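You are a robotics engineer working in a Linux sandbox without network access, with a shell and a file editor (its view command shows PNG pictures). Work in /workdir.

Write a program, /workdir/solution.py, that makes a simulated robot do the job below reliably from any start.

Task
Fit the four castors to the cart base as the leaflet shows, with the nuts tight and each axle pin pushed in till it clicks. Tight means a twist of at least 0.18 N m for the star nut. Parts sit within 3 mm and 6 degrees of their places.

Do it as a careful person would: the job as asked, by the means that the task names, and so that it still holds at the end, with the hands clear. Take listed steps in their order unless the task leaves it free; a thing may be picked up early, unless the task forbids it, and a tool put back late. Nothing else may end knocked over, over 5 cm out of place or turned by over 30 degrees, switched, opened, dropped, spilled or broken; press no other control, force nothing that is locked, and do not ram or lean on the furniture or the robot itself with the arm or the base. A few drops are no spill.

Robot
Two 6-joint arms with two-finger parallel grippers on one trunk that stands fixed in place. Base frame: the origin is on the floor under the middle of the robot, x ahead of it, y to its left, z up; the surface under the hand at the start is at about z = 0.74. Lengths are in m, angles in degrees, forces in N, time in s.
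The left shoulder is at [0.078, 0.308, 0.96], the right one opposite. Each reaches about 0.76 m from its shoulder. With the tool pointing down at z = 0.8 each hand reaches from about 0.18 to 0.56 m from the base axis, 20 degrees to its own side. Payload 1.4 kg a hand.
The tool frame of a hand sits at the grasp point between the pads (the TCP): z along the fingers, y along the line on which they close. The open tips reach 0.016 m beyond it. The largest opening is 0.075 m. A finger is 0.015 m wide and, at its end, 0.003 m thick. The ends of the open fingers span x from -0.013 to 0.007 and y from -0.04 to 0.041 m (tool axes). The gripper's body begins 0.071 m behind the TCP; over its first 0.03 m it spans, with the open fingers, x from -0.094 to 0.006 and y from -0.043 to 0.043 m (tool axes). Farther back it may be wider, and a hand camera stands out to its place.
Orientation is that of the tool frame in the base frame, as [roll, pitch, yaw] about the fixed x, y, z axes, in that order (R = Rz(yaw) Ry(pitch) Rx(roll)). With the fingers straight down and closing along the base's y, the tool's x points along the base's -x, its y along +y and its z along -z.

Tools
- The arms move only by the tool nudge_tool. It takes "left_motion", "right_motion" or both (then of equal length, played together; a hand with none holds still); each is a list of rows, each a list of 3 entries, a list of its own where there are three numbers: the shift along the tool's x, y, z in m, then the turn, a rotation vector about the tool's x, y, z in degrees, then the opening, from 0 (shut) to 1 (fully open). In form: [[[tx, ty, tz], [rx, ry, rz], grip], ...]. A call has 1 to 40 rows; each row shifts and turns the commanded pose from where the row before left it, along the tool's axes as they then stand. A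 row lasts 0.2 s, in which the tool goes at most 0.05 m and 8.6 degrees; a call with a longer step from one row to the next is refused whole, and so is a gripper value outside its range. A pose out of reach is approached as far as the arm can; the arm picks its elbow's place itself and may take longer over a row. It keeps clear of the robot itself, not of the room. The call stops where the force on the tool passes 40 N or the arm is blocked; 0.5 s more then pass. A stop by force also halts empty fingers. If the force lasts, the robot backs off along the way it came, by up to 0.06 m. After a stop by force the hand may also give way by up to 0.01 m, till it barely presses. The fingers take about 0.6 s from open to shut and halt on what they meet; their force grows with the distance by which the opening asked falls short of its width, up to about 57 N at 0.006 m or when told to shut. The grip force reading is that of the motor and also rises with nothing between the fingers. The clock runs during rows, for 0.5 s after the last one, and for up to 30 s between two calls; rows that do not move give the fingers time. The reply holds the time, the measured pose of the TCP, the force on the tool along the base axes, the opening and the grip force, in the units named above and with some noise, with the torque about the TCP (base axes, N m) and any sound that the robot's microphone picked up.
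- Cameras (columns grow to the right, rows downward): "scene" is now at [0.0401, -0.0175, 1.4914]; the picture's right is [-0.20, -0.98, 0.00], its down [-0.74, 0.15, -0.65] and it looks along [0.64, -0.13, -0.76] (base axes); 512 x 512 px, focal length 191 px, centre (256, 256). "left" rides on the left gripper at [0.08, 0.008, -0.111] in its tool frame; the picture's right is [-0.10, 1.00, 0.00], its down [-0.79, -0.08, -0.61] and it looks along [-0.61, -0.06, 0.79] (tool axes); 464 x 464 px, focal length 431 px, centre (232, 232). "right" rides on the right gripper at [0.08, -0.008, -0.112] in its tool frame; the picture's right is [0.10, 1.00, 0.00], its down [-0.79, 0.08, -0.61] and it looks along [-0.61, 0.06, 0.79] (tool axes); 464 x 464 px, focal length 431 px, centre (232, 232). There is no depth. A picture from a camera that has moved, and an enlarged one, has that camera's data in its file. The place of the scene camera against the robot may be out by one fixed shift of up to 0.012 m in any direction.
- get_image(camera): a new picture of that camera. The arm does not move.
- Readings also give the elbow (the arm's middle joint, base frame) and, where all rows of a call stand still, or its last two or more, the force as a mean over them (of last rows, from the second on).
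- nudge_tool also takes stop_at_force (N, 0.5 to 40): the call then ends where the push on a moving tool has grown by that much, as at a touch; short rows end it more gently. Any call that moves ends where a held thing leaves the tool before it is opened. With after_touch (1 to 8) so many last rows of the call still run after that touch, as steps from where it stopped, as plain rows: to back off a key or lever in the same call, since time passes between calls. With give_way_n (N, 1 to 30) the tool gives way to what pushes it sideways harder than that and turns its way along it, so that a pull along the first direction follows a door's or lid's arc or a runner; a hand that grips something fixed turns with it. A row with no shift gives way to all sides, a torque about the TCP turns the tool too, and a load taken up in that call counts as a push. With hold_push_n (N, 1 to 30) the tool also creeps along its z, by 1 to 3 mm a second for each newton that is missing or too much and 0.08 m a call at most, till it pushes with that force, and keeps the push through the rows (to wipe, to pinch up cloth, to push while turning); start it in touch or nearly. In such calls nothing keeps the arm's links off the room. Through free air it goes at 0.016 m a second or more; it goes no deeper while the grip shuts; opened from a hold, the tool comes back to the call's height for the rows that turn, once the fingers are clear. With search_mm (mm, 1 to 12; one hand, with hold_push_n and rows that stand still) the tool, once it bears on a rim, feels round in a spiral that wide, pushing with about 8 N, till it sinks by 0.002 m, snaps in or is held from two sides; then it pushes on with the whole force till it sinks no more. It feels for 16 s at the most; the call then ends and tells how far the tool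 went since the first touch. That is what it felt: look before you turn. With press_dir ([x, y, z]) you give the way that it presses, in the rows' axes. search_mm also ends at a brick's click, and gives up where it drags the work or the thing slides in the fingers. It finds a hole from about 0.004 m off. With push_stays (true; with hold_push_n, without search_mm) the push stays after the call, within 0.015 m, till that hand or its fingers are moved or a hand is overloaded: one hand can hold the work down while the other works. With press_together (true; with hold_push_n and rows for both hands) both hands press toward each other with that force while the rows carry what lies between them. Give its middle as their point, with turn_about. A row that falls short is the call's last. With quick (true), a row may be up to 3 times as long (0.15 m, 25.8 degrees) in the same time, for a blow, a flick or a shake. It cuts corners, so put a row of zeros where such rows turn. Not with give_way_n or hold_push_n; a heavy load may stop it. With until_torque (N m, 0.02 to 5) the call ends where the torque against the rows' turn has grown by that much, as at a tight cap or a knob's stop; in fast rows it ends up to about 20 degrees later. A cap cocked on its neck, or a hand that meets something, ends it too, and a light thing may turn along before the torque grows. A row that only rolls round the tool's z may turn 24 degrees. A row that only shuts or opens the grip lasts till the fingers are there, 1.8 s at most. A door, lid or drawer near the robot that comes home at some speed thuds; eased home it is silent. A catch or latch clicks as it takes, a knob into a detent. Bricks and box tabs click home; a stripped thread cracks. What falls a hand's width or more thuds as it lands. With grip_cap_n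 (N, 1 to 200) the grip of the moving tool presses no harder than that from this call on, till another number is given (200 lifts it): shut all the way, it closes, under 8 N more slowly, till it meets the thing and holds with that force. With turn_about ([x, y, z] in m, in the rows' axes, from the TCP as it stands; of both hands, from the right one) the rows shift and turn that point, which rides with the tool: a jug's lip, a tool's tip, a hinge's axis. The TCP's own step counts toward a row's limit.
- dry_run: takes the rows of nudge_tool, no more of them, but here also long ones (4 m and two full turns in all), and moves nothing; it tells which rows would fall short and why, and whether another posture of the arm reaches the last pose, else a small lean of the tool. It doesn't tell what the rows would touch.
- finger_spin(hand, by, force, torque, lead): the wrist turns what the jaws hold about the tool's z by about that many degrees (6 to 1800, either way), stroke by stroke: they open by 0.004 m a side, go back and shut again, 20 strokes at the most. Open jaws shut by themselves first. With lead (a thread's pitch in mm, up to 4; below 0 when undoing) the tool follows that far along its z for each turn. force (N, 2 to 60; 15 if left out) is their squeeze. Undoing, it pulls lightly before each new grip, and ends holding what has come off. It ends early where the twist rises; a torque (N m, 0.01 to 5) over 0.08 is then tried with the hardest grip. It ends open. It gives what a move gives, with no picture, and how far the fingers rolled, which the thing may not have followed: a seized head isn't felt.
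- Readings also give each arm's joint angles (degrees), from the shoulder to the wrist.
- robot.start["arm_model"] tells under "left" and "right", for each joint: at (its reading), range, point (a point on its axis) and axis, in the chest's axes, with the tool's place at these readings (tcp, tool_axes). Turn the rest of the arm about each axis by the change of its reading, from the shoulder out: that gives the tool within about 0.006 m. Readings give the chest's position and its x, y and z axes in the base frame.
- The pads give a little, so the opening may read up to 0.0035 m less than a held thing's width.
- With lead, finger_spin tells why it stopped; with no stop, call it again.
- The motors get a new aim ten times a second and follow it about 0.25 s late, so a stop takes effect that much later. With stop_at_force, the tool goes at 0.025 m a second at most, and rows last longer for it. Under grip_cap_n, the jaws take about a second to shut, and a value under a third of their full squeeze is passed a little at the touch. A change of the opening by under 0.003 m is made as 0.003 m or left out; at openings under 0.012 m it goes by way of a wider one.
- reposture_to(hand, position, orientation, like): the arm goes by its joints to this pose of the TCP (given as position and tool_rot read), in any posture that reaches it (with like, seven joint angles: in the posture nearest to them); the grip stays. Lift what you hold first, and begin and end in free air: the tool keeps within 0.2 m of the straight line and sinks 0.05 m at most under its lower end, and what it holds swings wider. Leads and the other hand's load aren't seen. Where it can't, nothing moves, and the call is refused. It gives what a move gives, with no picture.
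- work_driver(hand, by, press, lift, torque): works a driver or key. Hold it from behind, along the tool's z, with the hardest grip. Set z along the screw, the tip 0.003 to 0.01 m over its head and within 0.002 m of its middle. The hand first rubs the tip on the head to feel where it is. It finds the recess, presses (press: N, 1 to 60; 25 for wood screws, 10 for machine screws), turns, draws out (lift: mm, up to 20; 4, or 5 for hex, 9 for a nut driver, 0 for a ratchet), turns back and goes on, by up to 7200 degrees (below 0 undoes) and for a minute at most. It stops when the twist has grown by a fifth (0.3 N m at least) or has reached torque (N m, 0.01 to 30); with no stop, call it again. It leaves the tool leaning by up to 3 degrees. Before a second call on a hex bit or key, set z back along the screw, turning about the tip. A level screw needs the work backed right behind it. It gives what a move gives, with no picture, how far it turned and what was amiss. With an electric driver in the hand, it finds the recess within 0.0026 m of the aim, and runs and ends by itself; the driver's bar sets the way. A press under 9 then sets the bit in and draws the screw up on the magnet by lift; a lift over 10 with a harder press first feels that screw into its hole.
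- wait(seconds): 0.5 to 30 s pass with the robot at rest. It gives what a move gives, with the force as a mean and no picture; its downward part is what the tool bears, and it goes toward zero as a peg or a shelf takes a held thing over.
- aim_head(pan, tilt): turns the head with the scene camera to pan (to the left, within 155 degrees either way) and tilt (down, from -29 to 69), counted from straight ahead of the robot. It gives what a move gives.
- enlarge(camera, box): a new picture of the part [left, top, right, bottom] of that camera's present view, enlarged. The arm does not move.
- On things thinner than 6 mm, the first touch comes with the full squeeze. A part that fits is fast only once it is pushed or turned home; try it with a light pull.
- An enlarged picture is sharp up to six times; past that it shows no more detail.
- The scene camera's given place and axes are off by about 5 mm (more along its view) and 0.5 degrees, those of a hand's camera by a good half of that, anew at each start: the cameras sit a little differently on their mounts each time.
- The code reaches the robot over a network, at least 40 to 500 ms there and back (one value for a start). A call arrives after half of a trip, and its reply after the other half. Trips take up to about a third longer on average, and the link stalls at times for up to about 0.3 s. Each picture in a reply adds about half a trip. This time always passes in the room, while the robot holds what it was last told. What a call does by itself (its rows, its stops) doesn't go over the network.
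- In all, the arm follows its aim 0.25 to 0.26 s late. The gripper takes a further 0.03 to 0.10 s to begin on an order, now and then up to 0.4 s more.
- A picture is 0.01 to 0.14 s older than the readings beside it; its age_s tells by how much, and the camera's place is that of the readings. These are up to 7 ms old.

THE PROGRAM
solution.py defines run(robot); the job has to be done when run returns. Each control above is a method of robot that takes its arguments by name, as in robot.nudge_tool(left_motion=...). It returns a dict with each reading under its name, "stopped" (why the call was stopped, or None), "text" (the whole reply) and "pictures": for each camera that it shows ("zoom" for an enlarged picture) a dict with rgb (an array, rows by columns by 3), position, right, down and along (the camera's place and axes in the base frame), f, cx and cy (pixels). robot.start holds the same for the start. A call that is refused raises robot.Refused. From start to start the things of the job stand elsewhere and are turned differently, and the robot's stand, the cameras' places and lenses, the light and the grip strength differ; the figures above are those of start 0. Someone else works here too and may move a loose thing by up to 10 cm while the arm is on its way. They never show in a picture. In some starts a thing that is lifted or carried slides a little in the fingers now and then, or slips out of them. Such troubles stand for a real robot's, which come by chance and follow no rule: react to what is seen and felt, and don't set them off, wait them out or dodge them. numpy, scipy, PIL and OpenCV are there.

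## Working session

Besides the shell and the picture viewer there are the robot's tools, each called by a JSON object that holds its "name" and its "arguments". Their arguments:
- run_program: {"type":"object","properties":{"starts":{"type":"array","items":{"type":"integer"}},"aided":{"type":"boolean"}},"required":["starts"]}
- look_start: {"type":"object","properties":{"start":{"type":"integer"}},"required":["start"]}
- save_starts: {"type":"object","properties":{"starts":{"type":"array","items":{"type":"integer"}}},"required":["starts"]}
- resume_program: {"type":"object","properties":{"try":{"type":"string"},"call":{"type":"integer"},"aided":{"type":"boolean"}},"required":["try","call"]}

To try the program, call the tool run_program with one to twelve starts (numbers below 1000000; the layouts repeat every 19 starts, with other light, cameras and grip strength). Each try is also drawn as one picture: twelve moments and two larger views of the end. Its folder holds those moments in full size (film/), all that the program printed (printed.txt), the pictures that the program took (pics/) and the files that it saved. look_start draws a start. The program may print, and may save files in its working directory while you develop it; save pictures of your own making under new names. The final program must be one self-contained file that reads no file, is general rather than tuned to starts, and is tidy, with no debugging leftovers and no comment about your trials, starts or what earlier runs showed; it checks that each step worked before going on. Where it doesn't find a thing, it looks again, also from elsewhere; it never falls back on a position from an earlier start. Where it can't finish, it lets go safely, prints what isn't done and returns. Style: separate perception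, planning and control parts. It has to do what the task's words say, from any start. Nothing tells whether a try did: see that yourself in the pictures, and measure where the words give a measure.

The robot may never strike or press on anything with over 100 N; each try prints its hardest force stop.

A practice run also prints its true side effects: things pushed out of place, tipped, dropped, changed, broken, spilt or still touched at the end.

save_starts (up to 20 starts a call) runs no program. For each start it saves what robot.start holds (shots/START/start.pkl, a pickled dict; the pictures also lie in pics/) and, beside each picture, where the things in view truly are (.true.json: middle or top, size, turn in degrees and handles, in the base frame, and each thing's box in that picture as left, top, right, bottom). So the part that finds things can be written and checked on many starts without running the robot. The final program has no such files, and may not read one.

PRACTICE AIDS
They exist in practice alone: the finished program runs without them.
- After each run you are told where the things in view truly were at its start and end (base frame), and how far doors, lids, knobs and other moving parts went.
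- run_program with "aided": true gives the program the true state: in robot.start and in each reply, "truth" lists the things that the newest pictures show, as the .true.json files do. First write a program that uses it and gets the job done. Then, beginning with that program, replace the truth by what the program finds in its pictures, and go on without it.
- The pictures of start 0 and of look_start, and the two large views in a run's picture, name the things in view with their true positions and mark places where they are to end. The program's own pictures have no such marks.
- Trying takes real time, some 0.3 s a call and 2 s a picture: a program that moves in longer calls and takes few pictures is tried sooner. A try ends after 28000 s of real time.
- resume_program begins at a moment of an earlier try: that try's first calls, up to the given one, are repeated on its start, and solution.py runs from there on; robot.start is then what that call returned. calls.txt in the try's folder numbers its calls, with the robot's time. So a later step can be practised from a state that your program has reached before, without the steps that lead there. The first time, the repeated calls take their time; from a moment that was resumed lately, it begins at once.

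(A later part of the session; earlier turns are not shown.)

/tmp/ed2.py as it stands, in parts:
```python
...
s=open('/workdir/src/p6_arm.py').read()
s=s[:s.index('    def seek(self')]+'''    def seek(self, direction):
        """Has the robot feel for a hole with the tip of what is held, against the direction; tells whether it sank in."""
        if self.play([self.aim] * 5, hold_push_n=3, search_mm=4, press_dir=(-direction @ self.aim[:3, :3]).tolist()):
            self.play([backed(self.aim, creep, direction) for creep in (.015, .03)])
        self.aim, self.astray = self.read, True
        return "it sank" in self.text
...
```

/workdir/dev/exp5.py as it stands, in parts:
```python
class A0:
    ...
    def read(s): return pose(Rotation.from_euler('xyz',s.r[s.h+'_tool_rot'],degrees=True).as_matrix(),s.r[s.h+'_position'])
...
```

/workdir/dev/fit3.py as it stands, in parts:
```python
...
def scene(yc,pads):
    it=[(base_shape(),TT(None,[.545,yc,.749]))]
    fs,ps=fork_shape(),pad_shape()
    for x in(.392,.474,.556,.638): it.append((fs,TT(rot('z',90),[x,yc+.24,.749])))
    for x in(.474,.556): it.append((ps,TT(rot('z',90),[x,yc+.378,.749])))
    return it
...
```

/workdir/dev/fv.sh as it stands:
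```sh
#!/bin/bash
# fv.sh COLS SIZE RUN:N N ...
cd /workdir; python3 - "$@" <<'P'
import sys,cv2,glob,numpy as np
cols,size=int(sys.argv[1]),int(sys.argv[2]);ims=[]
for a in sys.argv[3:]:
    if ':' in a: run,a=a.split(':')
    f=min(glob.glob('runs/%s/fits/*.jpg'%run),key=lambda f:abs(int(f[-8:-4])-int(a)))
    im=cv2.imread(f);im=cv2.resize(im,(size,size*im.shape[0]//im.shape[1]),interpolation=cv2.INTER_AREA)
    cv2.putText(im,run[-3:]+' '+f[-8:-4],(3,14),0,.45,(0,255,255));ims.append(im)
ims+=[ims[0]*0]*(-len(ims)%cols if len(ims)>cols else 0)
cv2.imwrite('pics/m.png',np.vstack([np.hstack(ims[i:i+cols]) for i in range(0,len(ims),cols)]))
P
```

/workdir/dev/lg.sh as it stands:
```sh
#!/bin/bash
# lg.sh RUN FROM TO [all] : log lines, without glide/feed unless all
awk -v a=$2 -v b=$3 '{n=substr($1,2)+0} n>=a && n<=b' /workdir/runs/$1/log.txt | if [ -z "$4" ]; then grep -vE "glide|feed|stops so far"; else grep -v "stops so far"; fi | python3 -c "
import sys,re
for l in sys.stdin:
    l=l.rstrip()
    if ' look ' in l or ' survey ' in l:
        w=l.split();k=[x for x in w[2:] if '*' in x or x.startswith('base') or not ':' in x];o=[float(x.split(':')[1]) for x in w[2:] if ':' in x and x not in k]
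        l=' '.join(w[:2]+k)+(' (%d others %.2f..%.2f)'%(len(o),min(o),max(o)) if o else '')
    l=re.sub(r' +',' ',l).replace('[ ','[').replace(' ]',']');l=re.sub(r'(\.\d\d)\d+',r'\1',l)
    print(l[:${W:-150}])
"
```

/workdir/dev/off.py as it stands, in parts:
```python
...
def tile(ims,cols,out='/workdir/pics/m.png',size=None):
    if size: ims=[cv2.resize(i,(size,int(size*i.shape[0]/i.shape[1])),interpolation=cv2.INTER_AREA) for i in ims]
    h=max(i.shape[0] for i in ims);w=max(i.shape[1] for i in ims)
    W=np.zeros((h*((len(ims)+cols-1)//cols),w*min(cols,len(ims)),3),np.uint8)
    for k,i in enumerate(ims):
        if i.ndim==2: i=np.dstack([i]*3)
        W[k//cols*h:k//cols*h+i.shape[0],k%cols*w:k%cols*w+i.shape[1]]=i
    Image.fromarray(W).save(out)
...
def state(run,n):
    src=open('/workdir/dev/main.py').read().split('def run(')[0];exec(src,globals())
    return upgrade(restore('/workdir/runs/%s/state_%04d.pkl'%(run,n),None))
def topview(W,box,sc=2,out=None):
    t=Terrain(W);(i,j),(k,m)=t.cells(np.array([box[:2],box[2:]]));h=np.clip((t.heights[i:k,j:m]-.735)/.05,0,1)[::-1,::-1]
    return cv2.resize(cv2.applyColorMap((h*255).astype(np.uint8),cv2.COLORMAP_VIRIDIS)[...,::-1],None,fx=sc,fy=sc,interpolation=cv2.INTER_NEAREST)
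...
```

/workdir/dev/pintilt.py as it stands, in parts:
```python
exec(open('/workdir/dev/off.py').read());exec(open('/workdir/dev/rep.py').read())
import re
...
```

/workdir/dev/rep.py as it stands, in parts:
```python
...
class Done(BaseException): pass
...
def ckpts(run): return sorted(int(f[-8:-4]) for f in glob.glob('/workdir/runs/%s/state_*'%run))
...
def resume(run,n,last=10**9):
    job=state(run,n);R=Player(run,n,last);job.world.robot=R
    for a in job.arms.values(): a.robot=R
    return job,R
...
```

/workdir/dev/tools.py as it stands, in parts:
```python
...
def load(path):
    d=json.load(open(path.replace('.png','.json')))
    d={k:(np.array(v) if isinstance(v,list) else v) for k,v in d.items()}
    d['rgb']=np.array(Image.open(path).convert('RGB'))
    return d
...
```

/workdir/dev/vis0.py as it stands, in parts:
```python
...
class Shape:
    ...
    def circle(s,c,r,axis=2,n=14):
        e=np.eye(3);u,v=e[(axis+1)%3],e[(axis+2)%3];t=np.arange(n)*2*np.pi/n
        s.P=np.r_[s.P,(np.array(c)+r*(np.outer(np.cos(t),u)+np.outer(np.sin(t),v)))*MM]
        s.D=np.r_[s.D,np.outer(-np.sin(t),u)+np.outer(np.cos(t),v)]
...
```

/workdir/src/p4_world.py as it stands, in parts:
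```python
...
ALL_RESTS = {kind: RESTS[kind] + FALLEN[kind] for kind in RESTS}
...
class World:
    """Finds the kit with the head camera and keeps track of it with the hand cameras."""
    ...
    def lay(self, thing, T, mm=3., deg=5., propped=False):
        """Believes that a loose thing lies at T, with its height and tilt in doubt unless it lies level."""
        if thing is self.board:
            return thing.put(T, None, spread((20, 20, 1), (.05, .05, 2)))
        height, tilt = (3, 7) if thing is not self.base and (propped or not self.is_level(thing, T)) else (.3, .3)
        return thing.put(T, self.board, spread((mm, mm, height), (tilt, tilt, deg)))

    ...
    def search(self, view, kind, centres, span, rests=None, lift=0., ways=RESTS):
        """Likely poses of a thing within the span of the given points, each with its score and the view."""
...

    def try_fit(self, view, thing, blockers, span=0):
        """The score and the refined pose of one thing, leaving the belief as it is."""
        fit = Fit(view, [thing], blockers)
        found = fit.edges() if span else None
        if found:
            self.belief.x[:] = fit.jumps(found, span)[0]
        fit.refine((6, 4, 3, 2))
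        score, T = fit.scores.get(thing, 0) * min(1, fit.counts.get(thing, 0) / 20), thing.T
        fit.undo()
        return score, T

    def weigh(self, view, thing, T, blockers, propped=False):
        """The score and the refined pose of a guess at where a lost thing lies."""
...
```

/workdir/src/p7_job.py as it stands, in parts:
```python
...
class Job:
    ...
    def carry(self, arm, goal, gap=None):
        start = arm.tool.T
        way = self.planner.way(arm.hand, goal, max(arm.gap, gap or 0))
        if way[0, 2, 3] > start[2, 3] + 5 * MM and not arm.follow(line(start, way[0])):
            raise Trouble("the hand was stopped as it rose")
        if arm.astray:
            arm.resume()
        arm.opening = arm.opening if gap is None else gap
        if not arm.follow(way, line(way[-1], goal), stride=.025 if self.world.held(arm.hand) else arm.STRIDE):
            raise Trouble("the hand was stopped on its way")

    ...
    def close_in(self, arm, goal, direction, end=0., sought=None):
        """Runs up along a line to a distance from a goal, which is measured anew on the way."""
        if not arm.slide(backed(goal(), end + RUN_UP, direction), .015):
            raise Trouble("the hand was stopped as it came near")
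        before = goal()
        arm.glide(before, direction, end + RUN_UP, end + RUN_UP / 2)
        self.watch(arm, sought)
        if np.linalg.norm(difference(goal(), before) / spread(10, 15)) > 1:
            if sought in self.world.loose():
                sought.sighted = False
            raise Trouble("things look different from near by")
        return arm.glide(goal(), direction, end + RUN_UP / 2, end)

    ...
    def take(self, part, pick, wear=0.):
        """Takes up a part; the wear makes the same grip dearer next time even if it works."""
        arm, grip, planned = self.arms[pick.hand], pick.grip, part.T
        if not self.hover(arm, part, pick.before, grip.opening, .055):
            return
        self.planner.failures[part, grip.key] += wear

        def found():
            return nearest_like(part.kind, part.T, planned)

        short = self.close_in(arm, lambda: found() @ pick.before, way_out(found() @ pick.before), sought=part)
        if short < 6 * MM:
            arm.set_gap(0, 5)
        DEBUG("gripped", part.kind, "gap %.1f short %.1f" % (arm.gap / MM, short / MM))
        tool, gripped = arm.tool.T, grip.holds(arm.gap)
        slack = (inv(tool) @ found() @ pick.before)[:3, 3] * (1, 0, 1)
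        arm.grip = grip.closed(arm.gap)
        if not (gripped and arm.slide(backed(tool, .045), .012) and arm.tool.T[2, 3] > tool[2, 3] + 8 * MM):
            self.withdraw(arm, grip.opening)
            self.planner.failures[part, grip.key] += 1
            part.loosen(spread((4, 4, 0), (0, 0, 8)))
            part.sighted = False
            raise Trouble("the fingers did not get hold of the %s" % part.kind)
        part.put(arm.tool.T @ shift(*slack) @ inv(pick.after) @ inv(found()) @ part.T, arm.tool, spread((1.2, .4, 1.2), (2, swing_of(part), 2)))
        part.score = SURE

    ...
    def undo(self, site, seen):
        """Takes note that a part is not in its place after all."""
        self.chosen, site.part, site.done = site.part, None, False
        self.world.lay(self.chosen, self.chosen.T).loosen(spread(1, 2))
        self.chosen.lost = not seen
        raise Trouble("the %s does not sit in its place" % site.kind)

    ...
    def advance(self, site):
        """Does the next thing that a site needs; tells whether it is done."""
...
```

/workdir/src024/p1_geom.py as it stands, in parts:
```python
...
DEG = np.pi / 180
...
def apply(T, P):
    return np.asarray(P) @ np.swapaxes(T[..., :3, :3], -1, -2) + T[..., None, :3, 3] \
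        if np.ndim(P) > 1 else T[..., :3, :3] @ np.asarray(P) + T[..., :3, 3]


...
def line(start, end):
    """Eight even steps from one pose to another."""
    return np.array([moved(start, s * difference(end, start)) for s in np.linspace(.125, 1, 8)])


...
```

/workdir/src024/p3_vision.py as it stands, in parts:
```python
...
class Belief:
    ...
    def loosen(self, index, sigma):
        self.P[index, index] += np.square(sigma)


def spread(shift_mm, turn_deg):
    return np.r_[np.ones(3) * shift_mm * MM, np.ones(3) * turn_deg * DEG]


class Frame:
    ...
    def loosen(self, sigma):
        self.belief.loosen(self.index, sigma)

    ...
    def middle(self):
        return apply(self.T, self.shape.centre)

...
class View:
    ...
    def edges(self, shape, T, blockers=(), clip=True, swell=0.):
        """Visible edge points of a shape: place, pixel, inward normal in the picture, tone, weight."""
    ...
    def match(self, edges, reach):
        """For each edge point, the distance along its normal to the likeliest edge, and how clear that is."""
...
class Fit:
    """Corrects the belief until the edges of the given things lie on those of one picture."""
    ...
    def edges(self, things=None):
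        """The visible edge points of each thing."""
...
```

```bash
cd /workdir; for r in runs/021* runs/023* runs/024*; do echo "$(basename $r): $(grep -E 'TROUBLE' $r/log.txt | grep -vE 'pin is no longer|nut is no longer|no pin can' | sed -E 's/TROUBLE //; s/the //g; s/fingers did not get hold of/nohold/; s/hand was stopped/stop/; s/does not sit in its place/nosit/; s/things look different from near by/differ/' | tr '\n' ' ' | cut -c1-330) | thud: $(grep -c thud $r/log.txt) slid: $(grep -c ' slid ' $r/log.txt)"; done
```

```text
021_start100: [1602] no hand reaches fork [1602] no hand reaches fork [1602] no hand reaches fork [1602] no hand reaches fork [1602] no hand reaches fork [1602] no hand reaches fork [1602] no hand reaches fork [1602] no hand reaches fork [1602] no hand reaches fork [2233] no hand reaches fork [2233] no hand reaches fork [2233] no hand reaches | thud: 0 slid: 5
021_start101: [315] nohold fork [1233] wheel nosit [1254] nohold wheel [1271] nohold wheel [1288] nohold wheel [1305] nohold wheel [1321] nohold wheel [1337] nohold wheel [1340] wheel is no longer where it was [1389] wheel nosit [1813] no hand reaches fork [1813] no hand reaches fork [1813] no hand reaches fork [1813] no hand reaches fork [18 | thud: 0 slid: 4
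021_start102: [425] nohold fork [687] fork is no longer where it was [770] stop as it came near  | thud: 0 slid: 7
021_start103: [1143] wheel nosit [1196] wheel nosit [1269] wheel nosit [1276] wheel is no longer where it was [1283] wheel is no longer where it was [1290] wheel is no longer where it was [1297] wheel is no longer where it was [1304] wheel is no longer where it was [1311] wheel is no longer where it was [1318] wheel is no longer where it was  | thud: 0 slid: 1
021_start104: [12] base is no longer where it was [20] base is no longer where it was [28] base is no longer where it was [36] base is no longer where it was [73] base is no longer where it was  | thud: 0 slid: 0
021_start105: [340] nohold fork [475] stop on its way [476] fork slipped out [718] base is no longer where it was [727] base is no longer where it was [736] base is no longer where it was [745] base is no longer where it was [754] base is no longer where it was [763] base is no longer where it was [772] base is no longer where it was [781] ba | thud: 0 slid: 6
021_start106:  | thud: 0 slid: 2
021_start107:  | thud: 0 slid: 6
021_start108: [587] nohold fork [983] nohold nut [1001] nohold nut [1042] nohold nut  | thud: 0 slid: 10
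021_start109: [221] nohold pad [589] nohold fork [604] stop on its way [605] fork slipped out [975] nohold nut [986] nohold nut [1113] no nut can be got at [1120] no nut can be got at [1134] no nut can be got at [1141] no nut can be got at [1148] no nut can be got at [1152] no nut can be got at [1156] no nut can be got at [1160] no nut can be | thud: 0 slid: 5
023_start110: [1738] pin nosit [1777] stop on its way  | thud: 1 slid: 2
023_start111: [312] stop as it rose [313] fork slipped out [974] a nut is nowhere to be seen [1014] stop on its way  | thud: 0 slid: 7
023_start112: [47] base is no longer where it was [1597] pin nosit [1699] pin nosit [1790] pin nosit [1923] pin nosit [1972] nohold pin [2069] pin nosit [2118] pin slipped out [2251] pin nosit [2382] pin nosit  | thud: 2 slid: 7
023_start113: [1671] nohold pin [1792] nohold pin [1879] pin nosit  | thud: 1 slid: 5
023_start114: [1103] base is no longer where it was [1112] base is no longer where it was [1121] base is no longer where it was [1180] nohold fork [1316] pad nosit [2143] nohold wheel  | thud: 0 slid: 8
023_start115: [133] differ [327] nohold fork [346] nohold fork [1450] pin nosit [1469] nohold pin [1801] pin nosit  | thud: 1 slid: 6
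023_start116: [1009] no nut can be got at [1013] no nut can be got at [1017] no nut can be got at [1021] no nut can be got at [1025] no nut can be got at [1029] no nut can be got at [1033] no nut can be got at [1037] no nut can be got at [1041] no nut can be got at [1045] no nut can be got at [1049] no nut can be got at [1053] no nut can be g | thud: 0 slid: 2
023_start117: [778] nohold nut [1131] stop as it rose [1614] pin nosit [1995] pin nosit  | thud: 1 slid: 6
023_start118: [91] nohold pad [415] pad had to be checked [1593] pin nosit [1701] pin nosit  | thud: 0 slid: 6
023_start119: [1447] pin nosit [1663] pin nosit [1750] pin nosit [2195] pin nosit [2242] a pin is nowhere to be seen [2288] a pin is nowhere to be seen  | thud: 1 slid: 11
023_start120: [321] nohold fork [1538] nohold pin [1552] nohold pin [1566] nohold pin [1709] pin nosit [1818] nohold pin [1921] nohold pin [1975] pin nosit [2024] a pin is nowhere to be seen [2073] a pin is nowhere to be seen  | thud: 1 slid: 14
023_start121: [571] nohold fork [592] pad had to be checked [1609] pin nosit [1701] pin nosit [1714] differ [1801] pin nosit [1866] pin nosit [2023] nohold pin [2037] nohold pin [2100] pin nosit [2245] pin nosit [2364] a pin is nowhere to be seen [2429] a pin is nowhere to be seen [2474] nohold pin  | thud: 1 slid: 6
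024_start110:  | thud: 0 slid: 0
024_start111: [150] pad had to be checked  | thud: 0 slid: 0
024_start112: [862] differ [865] stop on its way  | thud: 0 slid: 16
024_start113: [102] stop as it rose [103] fork slipped out [111] fork is no longer where it was [130] stop on its way [131] fork slipped out  | thud: 0 slid: 3
024_start114:  | thud: 0 slid: 4
024_start115: [130] nohold fork [358] nohold pin  | thud: 0 slid: 5
024_start116:  | thud: 0 slid: 10
024_start117:  | thud: 0 slid: 1
024_start118: [749] stop on its way  | thud: 0 slid: 7
024_start119:  | thud: 0 slid: 0
024_start120: [298] nohold wheel  | thud: 0 slid: 1
024_start121:  | thud: 0 slid: 1
```

```bash
cd /workdir; grep -n "=====" runs/023_start111/log.txt | tail -3; W=130 dev/lg.sh 023_start111 880 1030 | grep -vE "stroke|  end|wrench|nut height|look nut\*:0.[5-9]" | head -70; grep -E "pick nut|grab nut" runs/023_start111/log.txt | awk '{print $1,$2,$4,$5,$6}' | head -30 | tr '\n' ';'
```

```text
555:[636] ===== nut (1, 1) [0.5 0.1]
643:[762] ===== nut (-1, -1) [ 0.34 -0.04]
749:[897] ===== nut (-1, 1) [0.34 0.09]
[882] end True turned 179 twist 0.08 u6 2.69 [-0.27 0.51 -1.01 0.38 -0.09 -0.]
[886] HEARD stopped in row 3 (right hand): the torque grew by the amount asked; the commanded pose is now the measured one ['stopp
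[886] end False turned 14 twist -0.16 u6 0.00 [-0.64 0.24 1.09 0.03 0.16 0.]
[897] look base:0.74 nut*:0.64 (4 others 0.42..0.82)
[897] ===== nut (-1, 1) [0.34 0.09]
[900] adopt nut 1 1 [0.4 0.43 0.31 0.22 0.01 0.01 0.]
[900] look nut*:0.00 (1 others 0.45..0.45)
[900] TROUBLE the nut is no longer where it was
[905] adopt nut 1 0 [0.47 0.58 0.42 0.08 0.19 0. 0.]
[905] survey base:0.81 lost [] (21 others 0.51..0.84)
[905] pick nut [0.3 0.57 0.75] (-1, 1) start 3.7 total 3.7 left grip 2 0 0
[907] look (1 others 0.15..0.15)
[910] adopt nut 1 1 [0.3 0.02 0.]
[910] look nut*:0.00
[910] TROUBLE the nut is no longer where it was
[916] adopt nut 1 0 [0.44 0.52 0.38 0.14 0.19 0. 0.]
[916] survey base:0.81 lost [] (21 others 0.46..0.84)
[918] adopt nut 1 1 [0.26 0.26 0.16 0.05]
[918] look nut*:0.00
[918] TROUBLE the nut is no longer where it was
[924] adopt nut 1 0 [0.38 0.46 0.46 0.14 0.19 0. 0.]
[924] survey base:0.82 lost [] (21 others 0.49..0.84)
[924] pick nut [0.35 0.58 0.75] (-1, 1) start 1.7 total 1.7 left grip 2 0 0
[926] adopt nut 1 1 [0.2 0.17 0.04]
[926] look nut*:0.00
[926] TROUBLE the nut is no longer where it was
[931] adopt nut 1 0 [0.52 0.52 0.12 0.11 0.19 0. 0.]
[931] survey base:0.82 lost [] (21 others 0.55..0.84)
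[933] adopt nut 1 1 [0.35 0.07 0.]
[933] look nut*:0.00
[933] TROUBLE the nut is no longer where it was
[938] adopt nut 1 1 [0.46 0.35 0.4 0.25 0.19 0.19 0.]
[938] adopt nut 1 1 [0.46 0.35 0.4 0.25 0.19 0.19 0.]
[938] survey base:0.82 lost ['nut'] (20 others 0.55..0.85)
[940] adopt nut 1 1 [0.32 0.18]
[940] look nut*:0.00
[943] adopt nut 1 1 [0.27 0.41 0.15 0.23 0.23 0. 0.]
[943] look nut*:0.00 (1 others 0.51..0.51)
[946] adopt nut 1 1 [0.05 0.01 0. 0. 0. 0. 0.]
[946] look nut*:0.00
[948] adopt nut 1 1 [0.31 0.29 0.29 0.23 0. 0. 0.]
[948] look nut*:0.00 (1 others 0.48..0.48)
[950] adopt nut 1 1 [0.17 0.16 0.03 0. 0. 0. 0.]
[950] look nut*:0.00 (1 others 0.82..0.82)
[953] adopt nut 1 1 [0.31 0.36 0.52 0. 0. 0. 0.]
[953] look base:0.65 nut*:0.00 (5 others 0.51..0.85)
[956] adopt nut 1 1 []
[956] look nut*:0.00 (2 others 0.17..0.84)
[959] adopt nut 1 1 [0.43 0.31 0.54 0.19 0.1 0.03 0.]
[959] look base:0.67 nut*:0.00 (6 others 0.55..0.72)
[962] adopt nut 1 1 []
[962] look nut*:0.00 (2 others 0.41..0.84)
[965] adopt nut 1 1 [0.32 0.4 0.32 0.14 0.09 0.03 0.]
[965] look nut*:0.00 (5 others 0.51..0.74)
[968] adopt nut 1 1 [0.26 0.2 0.06 0. 0. 0. 0.]
[968] look nut*:0.00 (3 others 0.48..0.78)
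[971] adopt nut 1 1 [0.35 0.26 0.31 0.18 0.16 0.05 0.04]
[971] look nut*:0.00 (1 others 0.56..0.56)
[974] adopt nut 1 1 [0.2 0.17 0.12 0.04 0. 0. 0.]
[974] look nut*:0.00 (1 others 0.54..0.54)
[974] TROUBLE a nut is nowhere to be seen
[980] adopt nut 1 1 [0.37 0.47 0.39 0.19 0.19 0.17 0.]
[980] adopt nut 1 1 [0.37 0.47 0.39 0.19 0.19 0.17 0.]
[980] survey base:0.82 lost ['nut'] (20 others 0.55..0.84)
[982] adopt nut 1 1 [0.31 0.3 0.17 0.03]
[982] look nut*:0.00
[985] adopt nut 1 1 [0.29 0.4 0.25 0.24 0. 0. 0.]
[985] look nut*:0.00 (1 others 0.33..0.33)
[988] adopt nut 1 1 [0.06 0. 0. 0. 0. 0. 0.]
[988] look nut*:0.00 (1 others 0.82..0.82)
[508] pick [ 0.34 -0.46;[636] pick [ 0.4 -0.32;[762] pick [ 0.5 -0.43;[772] pick [ 0.5 -0.43;[779] pick [ 0.5 -0.43;[781] pick [ 0.64 -0.33;[905] pick [0.3 0.57 0.75];[924] pick [0.35 0.58 0.75];[1020] pick [0.34 0.57 0.75];[1027] pick [0.33 0.58 0.75];[1042] pick [ 0.5 -0.43;[1050] pick [ 0.49 -0.43;[1057] pick [ 0.49 -0.43;[1064] pick [ 0.5 -0.43;[1072] pick [ 0.49 -0.43;[1080] pick [ 0.5 -0.43;[1088] pick [ 0.5 -0.43;
```

```bash
cd /workdir; W=150 dev/lg.sh 023_start111 762 790 | head -30;  W=150 dev/lg.sh 023_start111 1035 1060 | head -20; dev/fv.sh 3 400 023_start111:765 775 781 900 1040 1045
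```

```text
[762] look base:0.36 nut*:0.60 (3 others 0.50..0.82)
[762] nut height 0.0 seen [0.96 -1.03 0.79]
[762] ===== nut (-1, -1) [0.34 -0.04]
[762] pick nut [0.5 -0.43 0.75] (-1, -1) start 2.9 total 3.6 right grip 5 35 0
[766] adopt nut 1 1 [0.36 0.37 0.33 0.31 0.23 0.01 0.]
[766] look nut*:0.00 (1 others 0.45..0.45)
[766] TROUBLE the nut is no longer where it was
[772] adopt nut 1 0 [0.47 0.5 0.27 0.2 0.1 0. 0.]
[772] survey base:0.78 lost [] (21 others 0.48..0.85)
[772] pick nut [0.5 -0.43 0.75] (-1, -1) start 1.9 total 2.6 right grip 5 35 0
[774] adopt nut 1 1 [0.33 0.45 0.31 0.22 0.3 0.3 0.2]
[774] look nut*:0.00 (1 others 0.46..0.46)
[774] TROUBLE the nut is no longer where it was
[779] adopt nut 1 1 [0.52 0.19 0.17 0.15 0.1 0. 0.]
[779] adopt nut 1 0 [0.47 0.52 0.19 0.17 0.15 0. 0.]
[779] survey base:0.78 lost [] (21 others 0.48..0.85)
[779] pick nut [0.5 -0.43 0.75] (-1, -1) start 2.0 total 2.7 right grip 5 35 0
[781] adopt nut 1 0 [0.51 0.38 0.33 0.33 0.32 0.24 0.2]
[781] look nut*:0.73 (1 others 0.44..0.44)
[781] hover change [-113.64 -8.26 9.75 -97.95 -5.48 -78.89]
[781] pick nut [0.64 -0.33 0.75] (-1, -1) start 0.7 total 1.4 right grip 5 35 0
[783] look nut*:0.59 (2 others 0.51..0.78)
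[783] hover change [-0.11 -0.05 -0.04 -0.01 -0.02 0.]
[788] look nut*:0.60 (2 others 0.45..0.73)
[1035] adopt nut 1 0 [0.5 0.46 0.44 0.18 0.19 0.19 0.]
[1035] survey base:0.82 lost [] (21 others 0.57..0.85)
[1037] adopt nut 1 1 [0.27 0.34 0.06 0.]
[1037] look nut*:0.00
[1037] TROUBLE the nut is no longer where it was
[1042] adopt nut 1 0 [0.51 0.33 0.34 0.24 0.19 0.19 0.]
[1042] survey base:0.82 lost [] (21 others 0.52..0.85)
[1042] pick nut [0.5 -0.43 0.75] (-1, 1) start 1.4 total 2.1 right grip 5 35 0
[1044] adopt nut 1 1 [0.37 0.37 0.35 0.26 0.23 0. 0.]
[1044] look nut*:0.00 (1 others 0.32..0.32)
[1044] TROUBLE the nut is no longer where it was
[1050] adopt nut 1 0 [0.46 0.28 0.37 0.24 0.19 0.19 0.]
[1050] survey base:0.82 lost [] (21 others 0.47..0.85)
[1050] pick nut [0.49 -0.43 0.75] (-1, 1) start 1.7 total 2.4 right grip 5 35 0
[1052] adopt nut 1 1 [0.37 0.33 0.31 0.3 0.22 0.18 0.03]
[1052] look nut*:0.00 (1 others 0.56..0.56)
[1052] TROUBLE the nut is no longer where it was
[1057] adopt nut 1 1 [0.39 0.36 0.42 0.19 0.17 0. 0.]
[1057] adopt nut 1 0 [0.47 0.36 0.42 0.19 0.17 0. 0.]
[1057] survey base:0.82 lost [] (21 others 0.48..0.85)
```

View /workdir/pics/m.png

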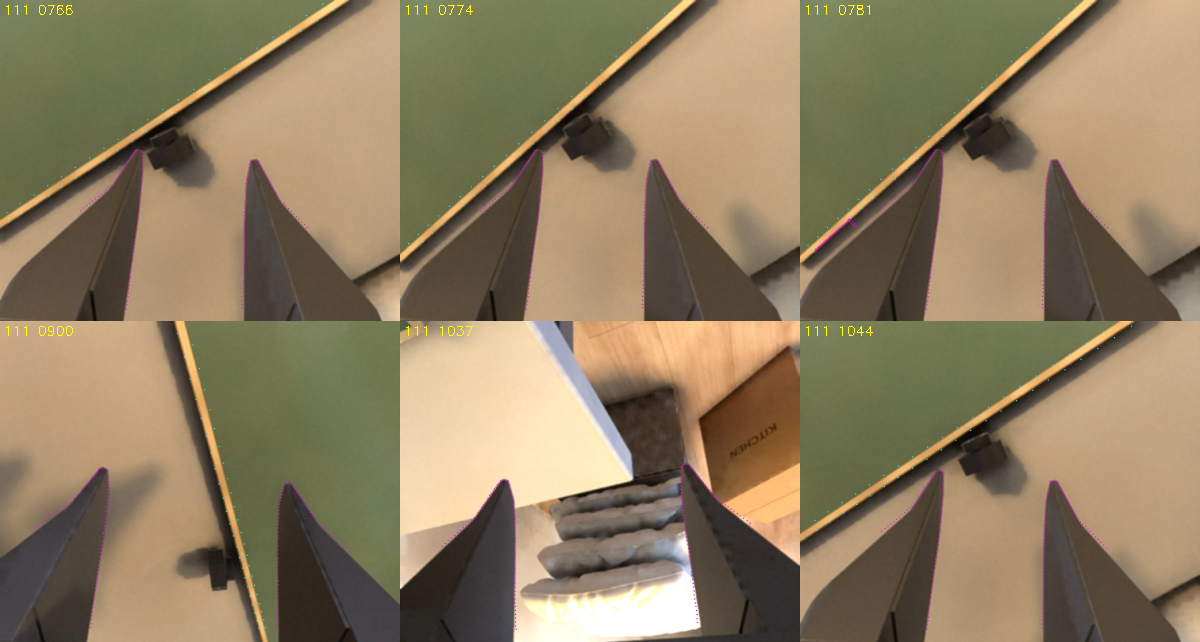

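```bash
cd /workdir; cat > dev/t30.py <<'P'
exec(open('/workdir/dev/off.py').read());exec(open('/workdir/dev/rep.py').read())
job,R=resume('024_start119',140,144)
W=job.world
keep={}
_fl=World.follow_loose
def fl(self,view,part,blockers):
    keep.update(view=view,part=part,blockers=blockers);raise Done()
World.follow_loose=fl
site=[s for s in W.sites if s.kind=='nut' and s.corner==(-1,1)][0]
try: job.advance(site)
except Done: pass
view,part,bl=keep['view'],keep['part'],keep['blockers']
print(R.n,part.middle)
part.loosen(spread((1.5,1.5,.1),(0,0,2)))
sc,T=W.try_fit(view,part,bl,16);print(sc,apply(T,part.shape.centre))
cs=[part.middle]
g=W.search(view,'nut',cs,.04,ways=ALL_RESTS)
res=[W.weigh(view,part,U,[b for b in bl if b is not part]) for _,_,U in g[:12]]
print([(round(a[0],2),round(b[0],2),round(b[1][2,2],2)) for a,b in zip(g,res)])
T=max(res,key=lambda r:r[0])[1];W.lay(part,T)
e=Fit(view,[part],bl).edges()[part];d,c=view.match(e,2)
u,v=e[:,3:5].mean(0).astype(int);k=7
im=cv2.resize(np.clip(view.rgb[v-40:v+40,u-40:u+40]*1.6,0,255).astype(np.uint8),None,fx=k,fy=k,interpolation=cv2.INTER_CUBIC);raw=im.copy()
for p,dd,cc in zip(e,d,c):
    h=cc*np.exp(-.5*(dd/.8)**2);cv2.circle(im,tuple(((p[3:5]-(u-40,v-40))*k).astype(int)),3 if p[8]==1 else 2,(int(255*(1-h)),int(255*h),0),-1)
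tile([raw,im],2)
P
python3 dev/t30.py
```

```text
pick nut [ 0.44 -0.45  0.76] (-1, 1) start 0.0 total 0.0 right grip 2 0 0
144 [ 0.44 -0.45  0.76]
0.3626868366546725 [ 0.44 -0.45  0.76]
[(0.57, np.float64(0.38), np.float64(1.0)), (0.55, np.float64(0.23), np.float64(1.0)), (0.53, np.float64(0.21), np.float64(-1.0)), (0.53, np.float64(0.22), np.float64(1.0)), (0.53, np.float64(0.22), np.float64(1.0)), (0.52, np.float64(0.17), np.float64(0.63)), (0.51, np.float64(0.2), np.float64(-1.0)), (0.51, np.float64(0.2), np.float64(-0.0)), (0.5, np.float64(0.21), np.float64(0.6)), (0.5, np.float64(0.19), np.float64(-0.0)), (0.5, np.float64(0.2), np.float64(-1.0)), (0.5, np.float64(0.19), np.float64(-0.0))]
```

View /workdir/pics/m.png

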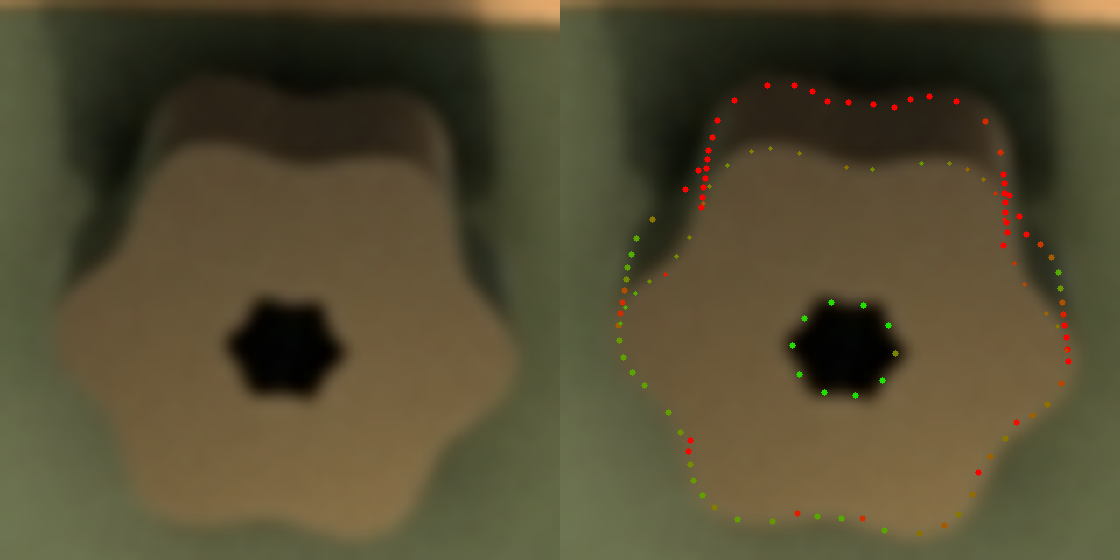

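```bash
cd /workdir; W=150 dev/lg.sh 023_start116 985 1016 | grep -vE "stroke|  end|wrench|nut height" | head -30; python3 - <<'P'
exec(open('/workdir/dev/off.py').read());exec(open('/workdir/dev/rep.py').read())
for run in ('023_start116','023_start114'):
    c=ckpts(run);print(run,c)
    for n in (c[0],c[-2],c[-1]):
        W=state(run,n).world
        print(n,W.board.T[:3,3],[(p.kind,np.round(p.middle,3).tolist(),round(float(p.T[2,2]),2),round(float(p.score),2),p.lost) for p in W.parts if p.kind=='nut' and p.parent is W.board])
P
grep -n "=====" runs/023_start114/log.txt | tail -4
```

```text
[987] look nut*:0.57 (3 others 0.45..0.84)
[989] end True turned 180 twist 0.04 u6 1.44 [0.77 -0.66 -1.14 0.39 -0.18 -0.]
[993] HEARD stopped in row 6 (right hand): the torque grew by the amount asked; the commanded pose is now the measured one ['stopped in row 6 (right h
[993] end False turned 33 twist -0.03 u6 0.00 [1.17 -0.13 -1.03 -0.29 0.12 -0.]
[1002] look base:0.62 nut*:0.64 (5 others 0.39..0.79)
[1002] ===== nut (-1, 1) [0.34 0.11]
[1004] look nut*:0.70 (3 others 0.61..0.72)
[1004] grab nut [0.77 -0.23 0.75] inf None []
[1004] grab nut [0.77 -0.23 0.75] inf None []
[1004] grab nut [0.77 -0.23 0.75] inf None []
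[1004] grab nut [0.77 -0.23 0.75] inf None []
[1004] grab nut [0.77 -0.23 0.75] inf None []
[1004] grab nut [0.77 -0.23 0.75] inf None []
[1004] grab nut [0.77 -0.23 0.75] inf None []
[1004] grab nut [0.77 -0.23 0.75] inf None []
[1004] grab nut [0.77 -0.23 0.75] inf None []
[1004] grab nut [0.77 -0.23 0.75] inf None []
[1004] grab nut [0.77 -0.23 0.75] inf None []
[1004] grab nut [0.77 -0.23 0.75] inf None []
[1009] survey base:0.76 lost [] (21 others 0.54..0.85)
[1009] TROUBLE no nut can be got at
[1009] grab nut [0.77 -0.23 0.75] inf None []
[1009] grab nut [0.77 -0.23 0.75] inf None []
[1009] grab nut [0.77 -0.23 0.75] inf None []
[1009] grab nut [0.77 -0.23 0.75] inf None []
[1009] grab nut [0.77 -0.23 0.75] inf None []
[1009] grab nut [0.77 -0.23 0.75] inf None []
[1009] grab nut [0.77 -0.23 0.75] inf None []
[1009] grab nut [0.77 -0.23 0.75] inf None []
[1009] grab nut [0.77 -0.23 0.75] inf None []
023_start116 [47, 98, 246, 308, 355, 421, 460, 510, 584, 769, 886, 1002, 1069]
47 [0.53 0.08 0.75] [('nut', [0.761, -0.236, 0.748], 1.0, 0.76, False), ('nut', [0.537, -0.392, 0.748], 1.0, 0.74, False), ('nut', [0.451, -0.356, 0.757], 1.0, 0.73, False), ('nut', [0.382, -0.373, 0.753], 0.61, 0.56, False)]
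1002 [0.53 0.08 0.75] [('nut', [0.767, -0.226, 0.746], 1.0, 0.76, np.False_)]
1069 [0.53 0.08 0.75] [('nut', [0.767, -0.226, 0.745], 1.0, 0.76, np.False_)]
023_start114 [47, 857, 923, 971, 1042, 1085, 1169, 1316, 1383, 1421, 1497, 1633, 2014, 2129]
47 [ 0.51 -0.07  0.75] [('nut', [0.559, -0.541, 0.748], 1.0, 0.74, False), ('nut', [0.54, -0.455, 0.757], 1.0, 0.74, False), ('nut', [0.466, -0.465, 0.757], 1.0, 0.68, False), ('nut', [0.701, -0.318, 0.751], 0.75, 0.64, False)]
2014 [ 0.51 -0.08  0.75] [('nut', [0.558, -0.542, 0.746], 1.0, 0.74, np.False_), ('nut', [0.7, -0.319, 0.749], 0.75, 0.64, np.False_)]
2129 [ 0.51 -0.08  0.75] [('nut', [0.7, -0.319, 0.749], 0.75, 0.64, np.False_)]
1389:[1497] ===== nut (1, -1) [ 0.5  -0.16]
1496:[1633] ===== nut (1, 1) [ 0.5  -0.03]
1822:[2014] ===== nut (-1, -1) [ 0.34 -0.16]
1909:[2129] ===== nut (-1, 1) [ 0.35 -0.03]
```

```bash
cd /workdir; ls shots | tr '\n' ' '; python3 - <<'P'
import json,glob,numpy as np,os
rows=[]
for d in sorted(glob.glob('/workdir/shots/*'),key=lambda d:(int(d.split('/')[-1])%19,int(d.split('/')[-1]))):
    f=glob.glob(d+'/pics/*scene.true.json') or glob.glob(d+'/*scene*.true.json')
    if not f: continue
    t=json.load(open(f[0]));t=t if isinstance(t,list) else t.get('things',t)
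    n=[np.array(x['centre']) for x in t if x['name']=='star nut'];s=int(d.split('/')[-1])
    far=sorted(n,key=lambda p:-np.hypot(p[0]-.078,p[1]+.308))
    print(s%19,s,len(n),' '.join('(%.3f,%.3f|%.2f)'%(p[0],p[1],np.hypot(p[0]-.078,p[1]+.308)) for p in far))
P
```

```text
0 1 10 11 12 13 14 15 16 17 18 2 3 4 5 6 7 8 9 0 0 0 
1 1 2 (0.518,-0.456|0.46) (0.375,-0.432|0.32)
2 2 3 (0.520,-0.401|0.45) (0.434,-0.364|0.36) (0.365,-0.380|0.30)
3 3 2 (0.556,-0.459|0.50) (0.348,-0.307|0.27)
4 4 2 (0.349,-0.508|0.34) (0.365,-0.440|0.32)
5 5 3 (0.519,-0.375|0.45) (0.431,-0.510|0.41) (0.429,-0.451|0.38)
6 6 2 (0.455,-0.420|0.39) (0.384,-0.428|0.33)
7 7 2 (0.388,-0.459|0.34) (0.338,-0.434|0.29)
8 8 2 (0.449,-0.509|0.42) (0.421,-0.429|0.36)
9 9 2 (0.400,-0.479|0.36) (0.416,-0.395|0.35)
10 10 2 (0.521,-0.288|0.44) (0.476,-0.381|0.40)
11 11 2 (0.512,-0.469|0.46) (0.412,-0.485|0.38)
12 12 2 (0.421,-0.429|0.36) (0.328,-0.460|0.29)
13 13 1 (0.331,-0.458|0.29)
14 14 2 (0.537,-0.483|0.49) (0.411,-0.504|0.39)
15 15 2 (0.484,-0.376|0.41) (0.400,-0.376|0.33)
16 16 2 (0.410,-0.323|0.33) (0.347,-0.454|0.31)
17 17 2 (0.357,-0.454|0.31) (0.344,-0.296|0.27)
18 18 2 (0.510,-0.404|0.44) (0.331,-0.317|0.25)
```

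```bash
cd /workdir; cat src/p1_geom.py | sed -n 55,144p
```

```text
def log_rot(R):
    return Rotation.from_matrix(R).as_rotvec()


def moved(T, d):
    """T shifted by d[:3] and turned about its own origin by d[3:], both in the outer axes."""
    return pose(exp_rot(d[3:]) @ T[:3, :3], T[:3, 3] + d[:3])


def difference(A, B):
    """The d for which moved(B, d) is A."""
    return np.r_[A[:3, 3] - B[:3, 3], log_rot(A[:3, :3] @ B[:3, :3].T)]


def line(start, end):
    """Eight even steps from one pose to another."""
    return np.array([moved(start, s * difference(end, start)) for s in np.linspace(.125, 1, 8)])


def wrap(angle, period=2 * np.pi):
    return (angle + period / 2) % period - period / 2


def heading(v):
    return np.arctan2(v[..., 1], v[..., 0])


def hanging(yaw=0., tilt=0., lean=0.):
    """Tool axes with the fingers down, tilted away from the camera's side and leant sideways."""
    return turn("z", yaw) @ turn("y", np.pi - tilt) @ turn("x", lean)


# ---------------------------------------------------------------- kinematics

class Chain:
    """One arm. Joints: azimuth, shoulder, elbow (0 is straight), wrist pitch, lean and roll."""
    HUB, UPPER, FORE, WRIST = .02, .264, .25225, .074
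    TCP = np.array([.044, 0, .1663])
    LOW = np.array([-100, -80, 0, -74.2, -88, -118]) * DEG
    HIGH = np.array([100, 110, 161, 101.8, 88, 118]) * DEG

    def __init__(self, start, hand):
        points = np.array(start["arm_model"][hand]["point"]) + np.round(start["chest position"], 3)
        self.root = np.array([points[0, 0], points[0, 1], points[1, 2]])

    def forward(self, q):
        q = np.moveaxis(q, -1, 0)
        a = np.cumsum(q[1:4], 0)
        links = np.array([self.UPPER, self.FORE, self.WRIST])
        r, z = self.HUB + np.tensordot(links, np.sin(a), 1), np.tensordot(links, np.cos(a), 1)
        R = turn("z", q[0]) @ turn("y", a[2]) @ turn("x", q[4]) @ turn("z", q[5])
        return pose(R, self.root + np.stack([r * np.cos(q[0]), r * np.sin(q[0]), z], -1) + R @ self.TCP)

    def inverse(self, T, least_bend=0.):
        """Joint angles for a pose. Where the arm falls short, the elbow keeps a least bend or is negative by as much."""
        R = T[..., :3, :3]
        W = T[..., :3, 3] - R @ self.TCP - self.root
        azimuth = heading(W)
        M = turn("z", -azimuth) @ R
        pitch = np.arctan2(M[..., 0, 2], M[..., 2, 2]) % (2 * np.pi)
        r = np.hypot(W[..., 0], W[..., 1]) - self.HUB - self.WRIST * np.sin(pitch)
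        z = W[..., 2] - self.WRIST * np.cos(pitch)
        c = (r * r + z * z - self.UPPER ** 2 - self.FORE ** 2) / (2 * self.UPPER * self.FORE)
        elbow = np.arccos(np.clip(c, -1, np.cos(least_bend)))
        shoulder = np.arctan2(r, z) - np.arctan2(self.FORE * np.sin(elbow), self.UPPER + self.FORE * np.cos(elbow))
        return np.stack([azimuth, shoulder, elbow - np.maximum(c - 1, 0) * (not least_bend), pitch - shoulder - elbow,
                         np.arcsin(np.clip(-M[..., 1, 2], -1, 1)), np.arctan2(M[..., 1, 0], M[..., 1, 1])], -1)

    def jacobian(self, q):
        T = self.forward(np.r_[q[None], q + 1e-6 * np.eye(6)])
        return np.array([difference(t, T[0]) for t in T[1:]]).T / 1e-6

    def slack(self, q):
        """Distance to the nearest joint limit; the elbow counts as straight well before it is."""
        room = np.minimum(q - self.LOW, self.HIGH - q)
        room[..., 2] -= 14 * DEG
        return room.min(-1)

    def between(self, A, B, s):
        """Poses on the way from A to B: the wrist swings round the root, the height changes evenly."""
        ends = []
        for T in (A, B):
            q = self.inverse(T)
            W = T[:3, 3] - T[:3, :3] @ self.TCP - self.root
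            ends.append([q[0], q[1:4].sum(), q[4], q[5], np.hypot(*W[:2]), T[2, 3]])
        azimuth, pitch, lean, roll, r, z = (np.outer(1 - s, ends[0]) + np.outer(s, ends[1])).T
        R = turn("z", azimuth) @ turn("y", pitch) @ turn("x", lean) @ turn("z", roll)
        p = self.root + np.stack([r * np.cos(azimuth), r * np.sin(azimuth), z], -1) + R @ self.TCP
        p[:, 2] = z
        return pose(R, p)
```

```bash
cd /workdir; ls surv | tr '\n' ' '; cat > dev/t31.py <<'P'
exec(open('/workdir/dev/off.py').read());exec(open('/workdir/dev/rep.py').read())
import re
rows=[]
for d in sorted(glob.glob('/workdir/runs/02[134]_*')):
    run=d.split('/')[-1];s=int(run.split('start')[1]);c=ckpts(run)
    if not c: continue
    try: W=state(run,c[0]).world
    except Exception as e: continue
    n=sorted([p for p in W.parts if p.kind=='nut'],key=lambda p:-np.hypot(p.middle[0]-.078,p.middle[1]+.308))
    rows.append((s%19,run,'board %.3f %.3f '%tuple(W.board.T[:2,3])+' '.join('(%.3f,%.3f|%.2f%s)'%(*p.middle[:2],np.hypot(p.middle[0]-.078,p.middle[1]+.308),'' if p.T[2,2]>.95 else 't') for p in n[:3])))
for r in sorted(rows): print(*r)
P
python3 dev/t31.py
```

```text
0.pkl 1.pkl 12.pkl 13.pkl 14.pkl 16.pkl 18.pkl 2.pkl 29.pkl 42.pkl 7.pkl 9.pkl 0 023_start114 board 0.511 -0.074 (0.701,-0.318|0.62t) (0.559,-0.541|0.53) (0.540,-0.455|0.48)
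0 024_start114 board 0.511 -0.075 (0.701,-0.318|0.62t) (0.559,-0.542|0.53) (0.540,-0.456|0.49)
1 023_start115 board 0.521 -0.088 (0.631,-0.433|0.57) (0.492,-0.554|0.48) (0.520,-0.464|0.47)
1 024_start115 board 0.520 -0.089 (0.631,-0.434|0.57) (0.492,-0.555|0.48) (0.520,-0.465|0.47)
2 023_start116 board 0.529 0.078 (0.761,-0.236|0.69) (0.537,-0.392|0.47) (0.451,-0.356|0.38)
2 024_start116 board 0.529 0.078 (0.762,-0.235|0.69) (0.539,-0.392|0.47) (0.452,-0.356|0.38)
3 023_start117 board 0.518 -0.070 (0.694,-0.415|0.62) (0.568,-0.451|0.51) (0.507,-0.527|0.48)
3 024_start117 board 0.512 -0.063 (0.690,-0.406|0.62) (0.565,-0.443|0.51) (0.504,-0.520|0.48)
4 023_start118 board 0.513 -0.019 (0.750,-0.285|0.67) (0.476,-0.472|0.43) (0.361,-0.501|0.34)
4 024_start118 board 0.513 -0.019 (0.749,-0.285|0.67) (0.475,-0.471|0.43) (0.360,-0.500|0.34)
5 021_start100 board 0.522 -0.027 (0.755,-0.410|0.68) (0.532,-0.373|0.46) (0.446,-0.511|0.42)
5 023_start119 board 0.521 -0.032 (0.752,-0.414|0.68) (0.530,-0.377|0.46) (0.443,-0.513|0.42)
5 024_start119 board 0.521 -0.032 (0.752,-0.416|0.68) (0.530,-0.379|0.46) (0.443,-0.516|0.42)
6 021_start101 board 0.502 -0.080 (0.716,-0.440|0.65) (0.439,-0.558|0.44) (0.444,-0.423|0.38)
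6 023_start120 board 0.500 -0.083 (0.716,-0.443|0.65) (0.437,-0.560|0.44) (0.442,-0.425|0.38)
6 024_start120 board 0.502 -0.078 (0.717,-0.439|0.65) (0.439,-0.555|0.44) (0.443,-0.420|0.38)
7 021_start102 board 0.510 0.019 (0.651,-0.346|0.57) (0.520,-0.400|0.45) (0.376,-0.463|0.34)
7 023_start121 board 0.511 0.022 (0.651,-0.344|0.57) (0.520,-0.397|0.45) (0.375,-0.460|0.33)
7 024_start121 board 0.517 0.029 (0.660,-0.335|0.58) (0.530,-0.390|0.46) (0.386,-0.455|0.34)
8 021_start103 board 0.515 -0.029 (0.743,-0.318|0.66) (0.521,-0.410|0.45) (0.446,-0.513|0.42)
10 021_start105 board 0.523 0.067 (0.787,-0.157|0.72t) (0.711,-0.329|0.63) (0.528,-0.291|0.45)
11 021_start106 board 0.519 -0.026 (0.750,-0.338|0.67) (0.566,-0.451|0.51) (0.522,-0.465|0.47)
12 021_start107 board 0.516 -0.023 (0.693,-0.408|0.62) (0.470,-0.379|0.40) (0.430,-0.426|0.37)
13 021_start108 board 0.520 -0.025 (0.744,-0.353|0.67) (0.443,-0.268|0.37) (0.412,-0.452|0.36)
14 021_start109 board 0.512 -0.034 (0.816,-0.314|0.74t) (0.622,-0.381|0.55) (0.490,-0.427|0.43)
15 023_start110 board 0.516 -0.034 (0.649,-0.401|0.58) (0.465,-0.532|0.45) (0.484,-0.381|0.41)
15 024_start110 board 0.516 -0.035 (0.650,-0.403|0.58) (0.466,-0.534|0.45) (0.485,-0.383|0.41)
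16 023_start111 board 0.513 0.020 (0.646,-0.331|0.57) (0.499,-0.434|0.44t) (0.407,-0.323|0.33)
16 024_start111 board 0.513 0.020 (0.646,-0.331|0.57) (0.498,-0.433|0.44t) (0.407,-0.322|0.33)
17 023_start112 board 0.510 -0.031 (0.725,-0.366|0.65) (0.515,-0.465|0.46) (0.355,-0.456|0.31)
17 024_start112 board 0.510 -0.028 (0.726,-0.364|0.65) (0.517,-0.464|0.47) (0.357,-0.456|0.32)
18 023_start113 board 0.510 0.017 (0.735,-0.290|0.66) (0.503,-0.409|0.44) (0.404,-0.360|0.33)
18 024_start113 board 0.510 0.016 (0.735,-0.291|0.66) (0.503,-0.410|0.44) (0.404,-0.361|0.33)
```

```bash
cd /workdir; cat > dev/t32.py <<'P'
exec(open('/workdir/dev/off.py').read());exec(open('/workdir/dev/rep.py').read())
ims=[]
for run,n in (('023_start116',1002),('023_start114',2129),('021_start105',None),('021_start109',-1)):
    c=ckpts(run);n=c[0] if n is None else c[-1] if n==-1 else n
    W=state(run,n).world;box=(.28,-.62,.88,.05);im=np.ascontiguousarray(topview(W,box,1))
    px=lambda p:(int((box[3]-p[1])/.0015),int((box[2]-p[0])/.0015))
    far=max([p for p in W.parts if p.kind=='nut'],key=lambda p:p.middle[0])
    cv2.line(im,px((.078,-.308)),px(far.middle),(255,0,0),1);cv2.putText(im,run,(3,14),0,.5,(255,255,255));ims.append(im)
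    print(run,n,far.middle,far.T[2,:3],W.leaflet,W.tools['right'].chain.root,W.tools['right'].offset/DEG)
tile(ims,2)
P
python3 dev/t32.py;  W=150 dev/lg.sh 023_start114 2129 2200 | head -24
```

```text
023_start116 1002 [ 0.77 -0.23  0.75] [0. 0. 1.] -0.0339999999999997 [ 0.06 -0.3   0.96] [ 1.5  -0.64  0.82 -5.6  -0.39 -0.4 ]
023_start114 2129 [ 0.7  -0.32  0.75] [0.1  0.65 0.75] -0.08799999999999975 [ 0.06 -0.3   0.96] [ 1.11 -0.6   0.66 -0.13  0.25 -1.8 ]
021_start105 47 [ 0.79 -0.16  0.75] [0.19 0.65 0.74] 0.0 [ 0.06 -0.3   0.96] [-0.67 -0.48 -0.17  1.    2.36 -1.89]
021_start109 1799 [ 0.8  -0.31  0.76] [0.09 0.49 0.87] 0.0 [ 0.06 -0.3   0.96] [ 0.19  0.23  0.86  1.55  2.41 -2.91]
[2129] look base:0.64 nut*:0.55 (5 others 0.62..0.75)
[2129] nut height 0.1 seen [0.08 -0. 0.45]
[2129] ===== nut (-1, 1) [0.35 -0.03]
[2131] adopt nut 1 0 [0.48 0.31 0.1]
[2131] look nut*:0.49 (3 others 0.55..0.63)
[2131] grab nut [0.7 -0.32 0.75] inf None []
[2131] grab nut [0.7 -0.32 0.75] 16.1 ('right', 54, 0.02) [5.26 3. 3. 0.]
[2131] grab wheel [0.64 -0.29 0.77] 2.5 ('right', 26, 0.05) [0.38 0. 6.5 0.]
[2134] look wheel*:0.61 (3 others 0.59..0.65)
[2134] hover change [-0.45 0.29 -0.02 0. 0.02 0.16]
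[2139] look wheel*:0.56 (3 others 0.37..0.67)
[2141] gripped wheel gap 73.9 short 10.2
[2143] TROUBLE the fingers did not get hold of the wheel
[2143] grab nut [0.7 -0.32 0.75] inf None []
[2143] grab nut [0.7 -0.32 0.75] 17.1 ('right', 54, 0.02) [10.82 1. 3. 4.]
[2143] grab wheel [0.64 -0.29 0.77] 2.8 ('right', 10, 0.02) [14.42 3. 6.5 0.]
[2146] look wheel*:0.57 (3 others 0.55..0.69)
[2146] hover change [0.47 -0.11 -0.14 0. -0.02 0.45]
[2151] look wheel*:0.53 (3 others 0.46..0.67)
[2155] gripped wheel gap 19.8 short -0.1
[2157] look wheel*:0.37 (5 others 0.43..0.71)
[2157] held wheel 0.37 gap 19.8 vs grip [-0.83 0.13 -0.9 -0.05 0. 0.16]
[2157] unload 0.0 [0.38 -0.09 0.8] 0.21 [-0. -0. -1.]
[2160] look wheel*:0.56 base:0.77 (4 others 0.63..0.86)
```

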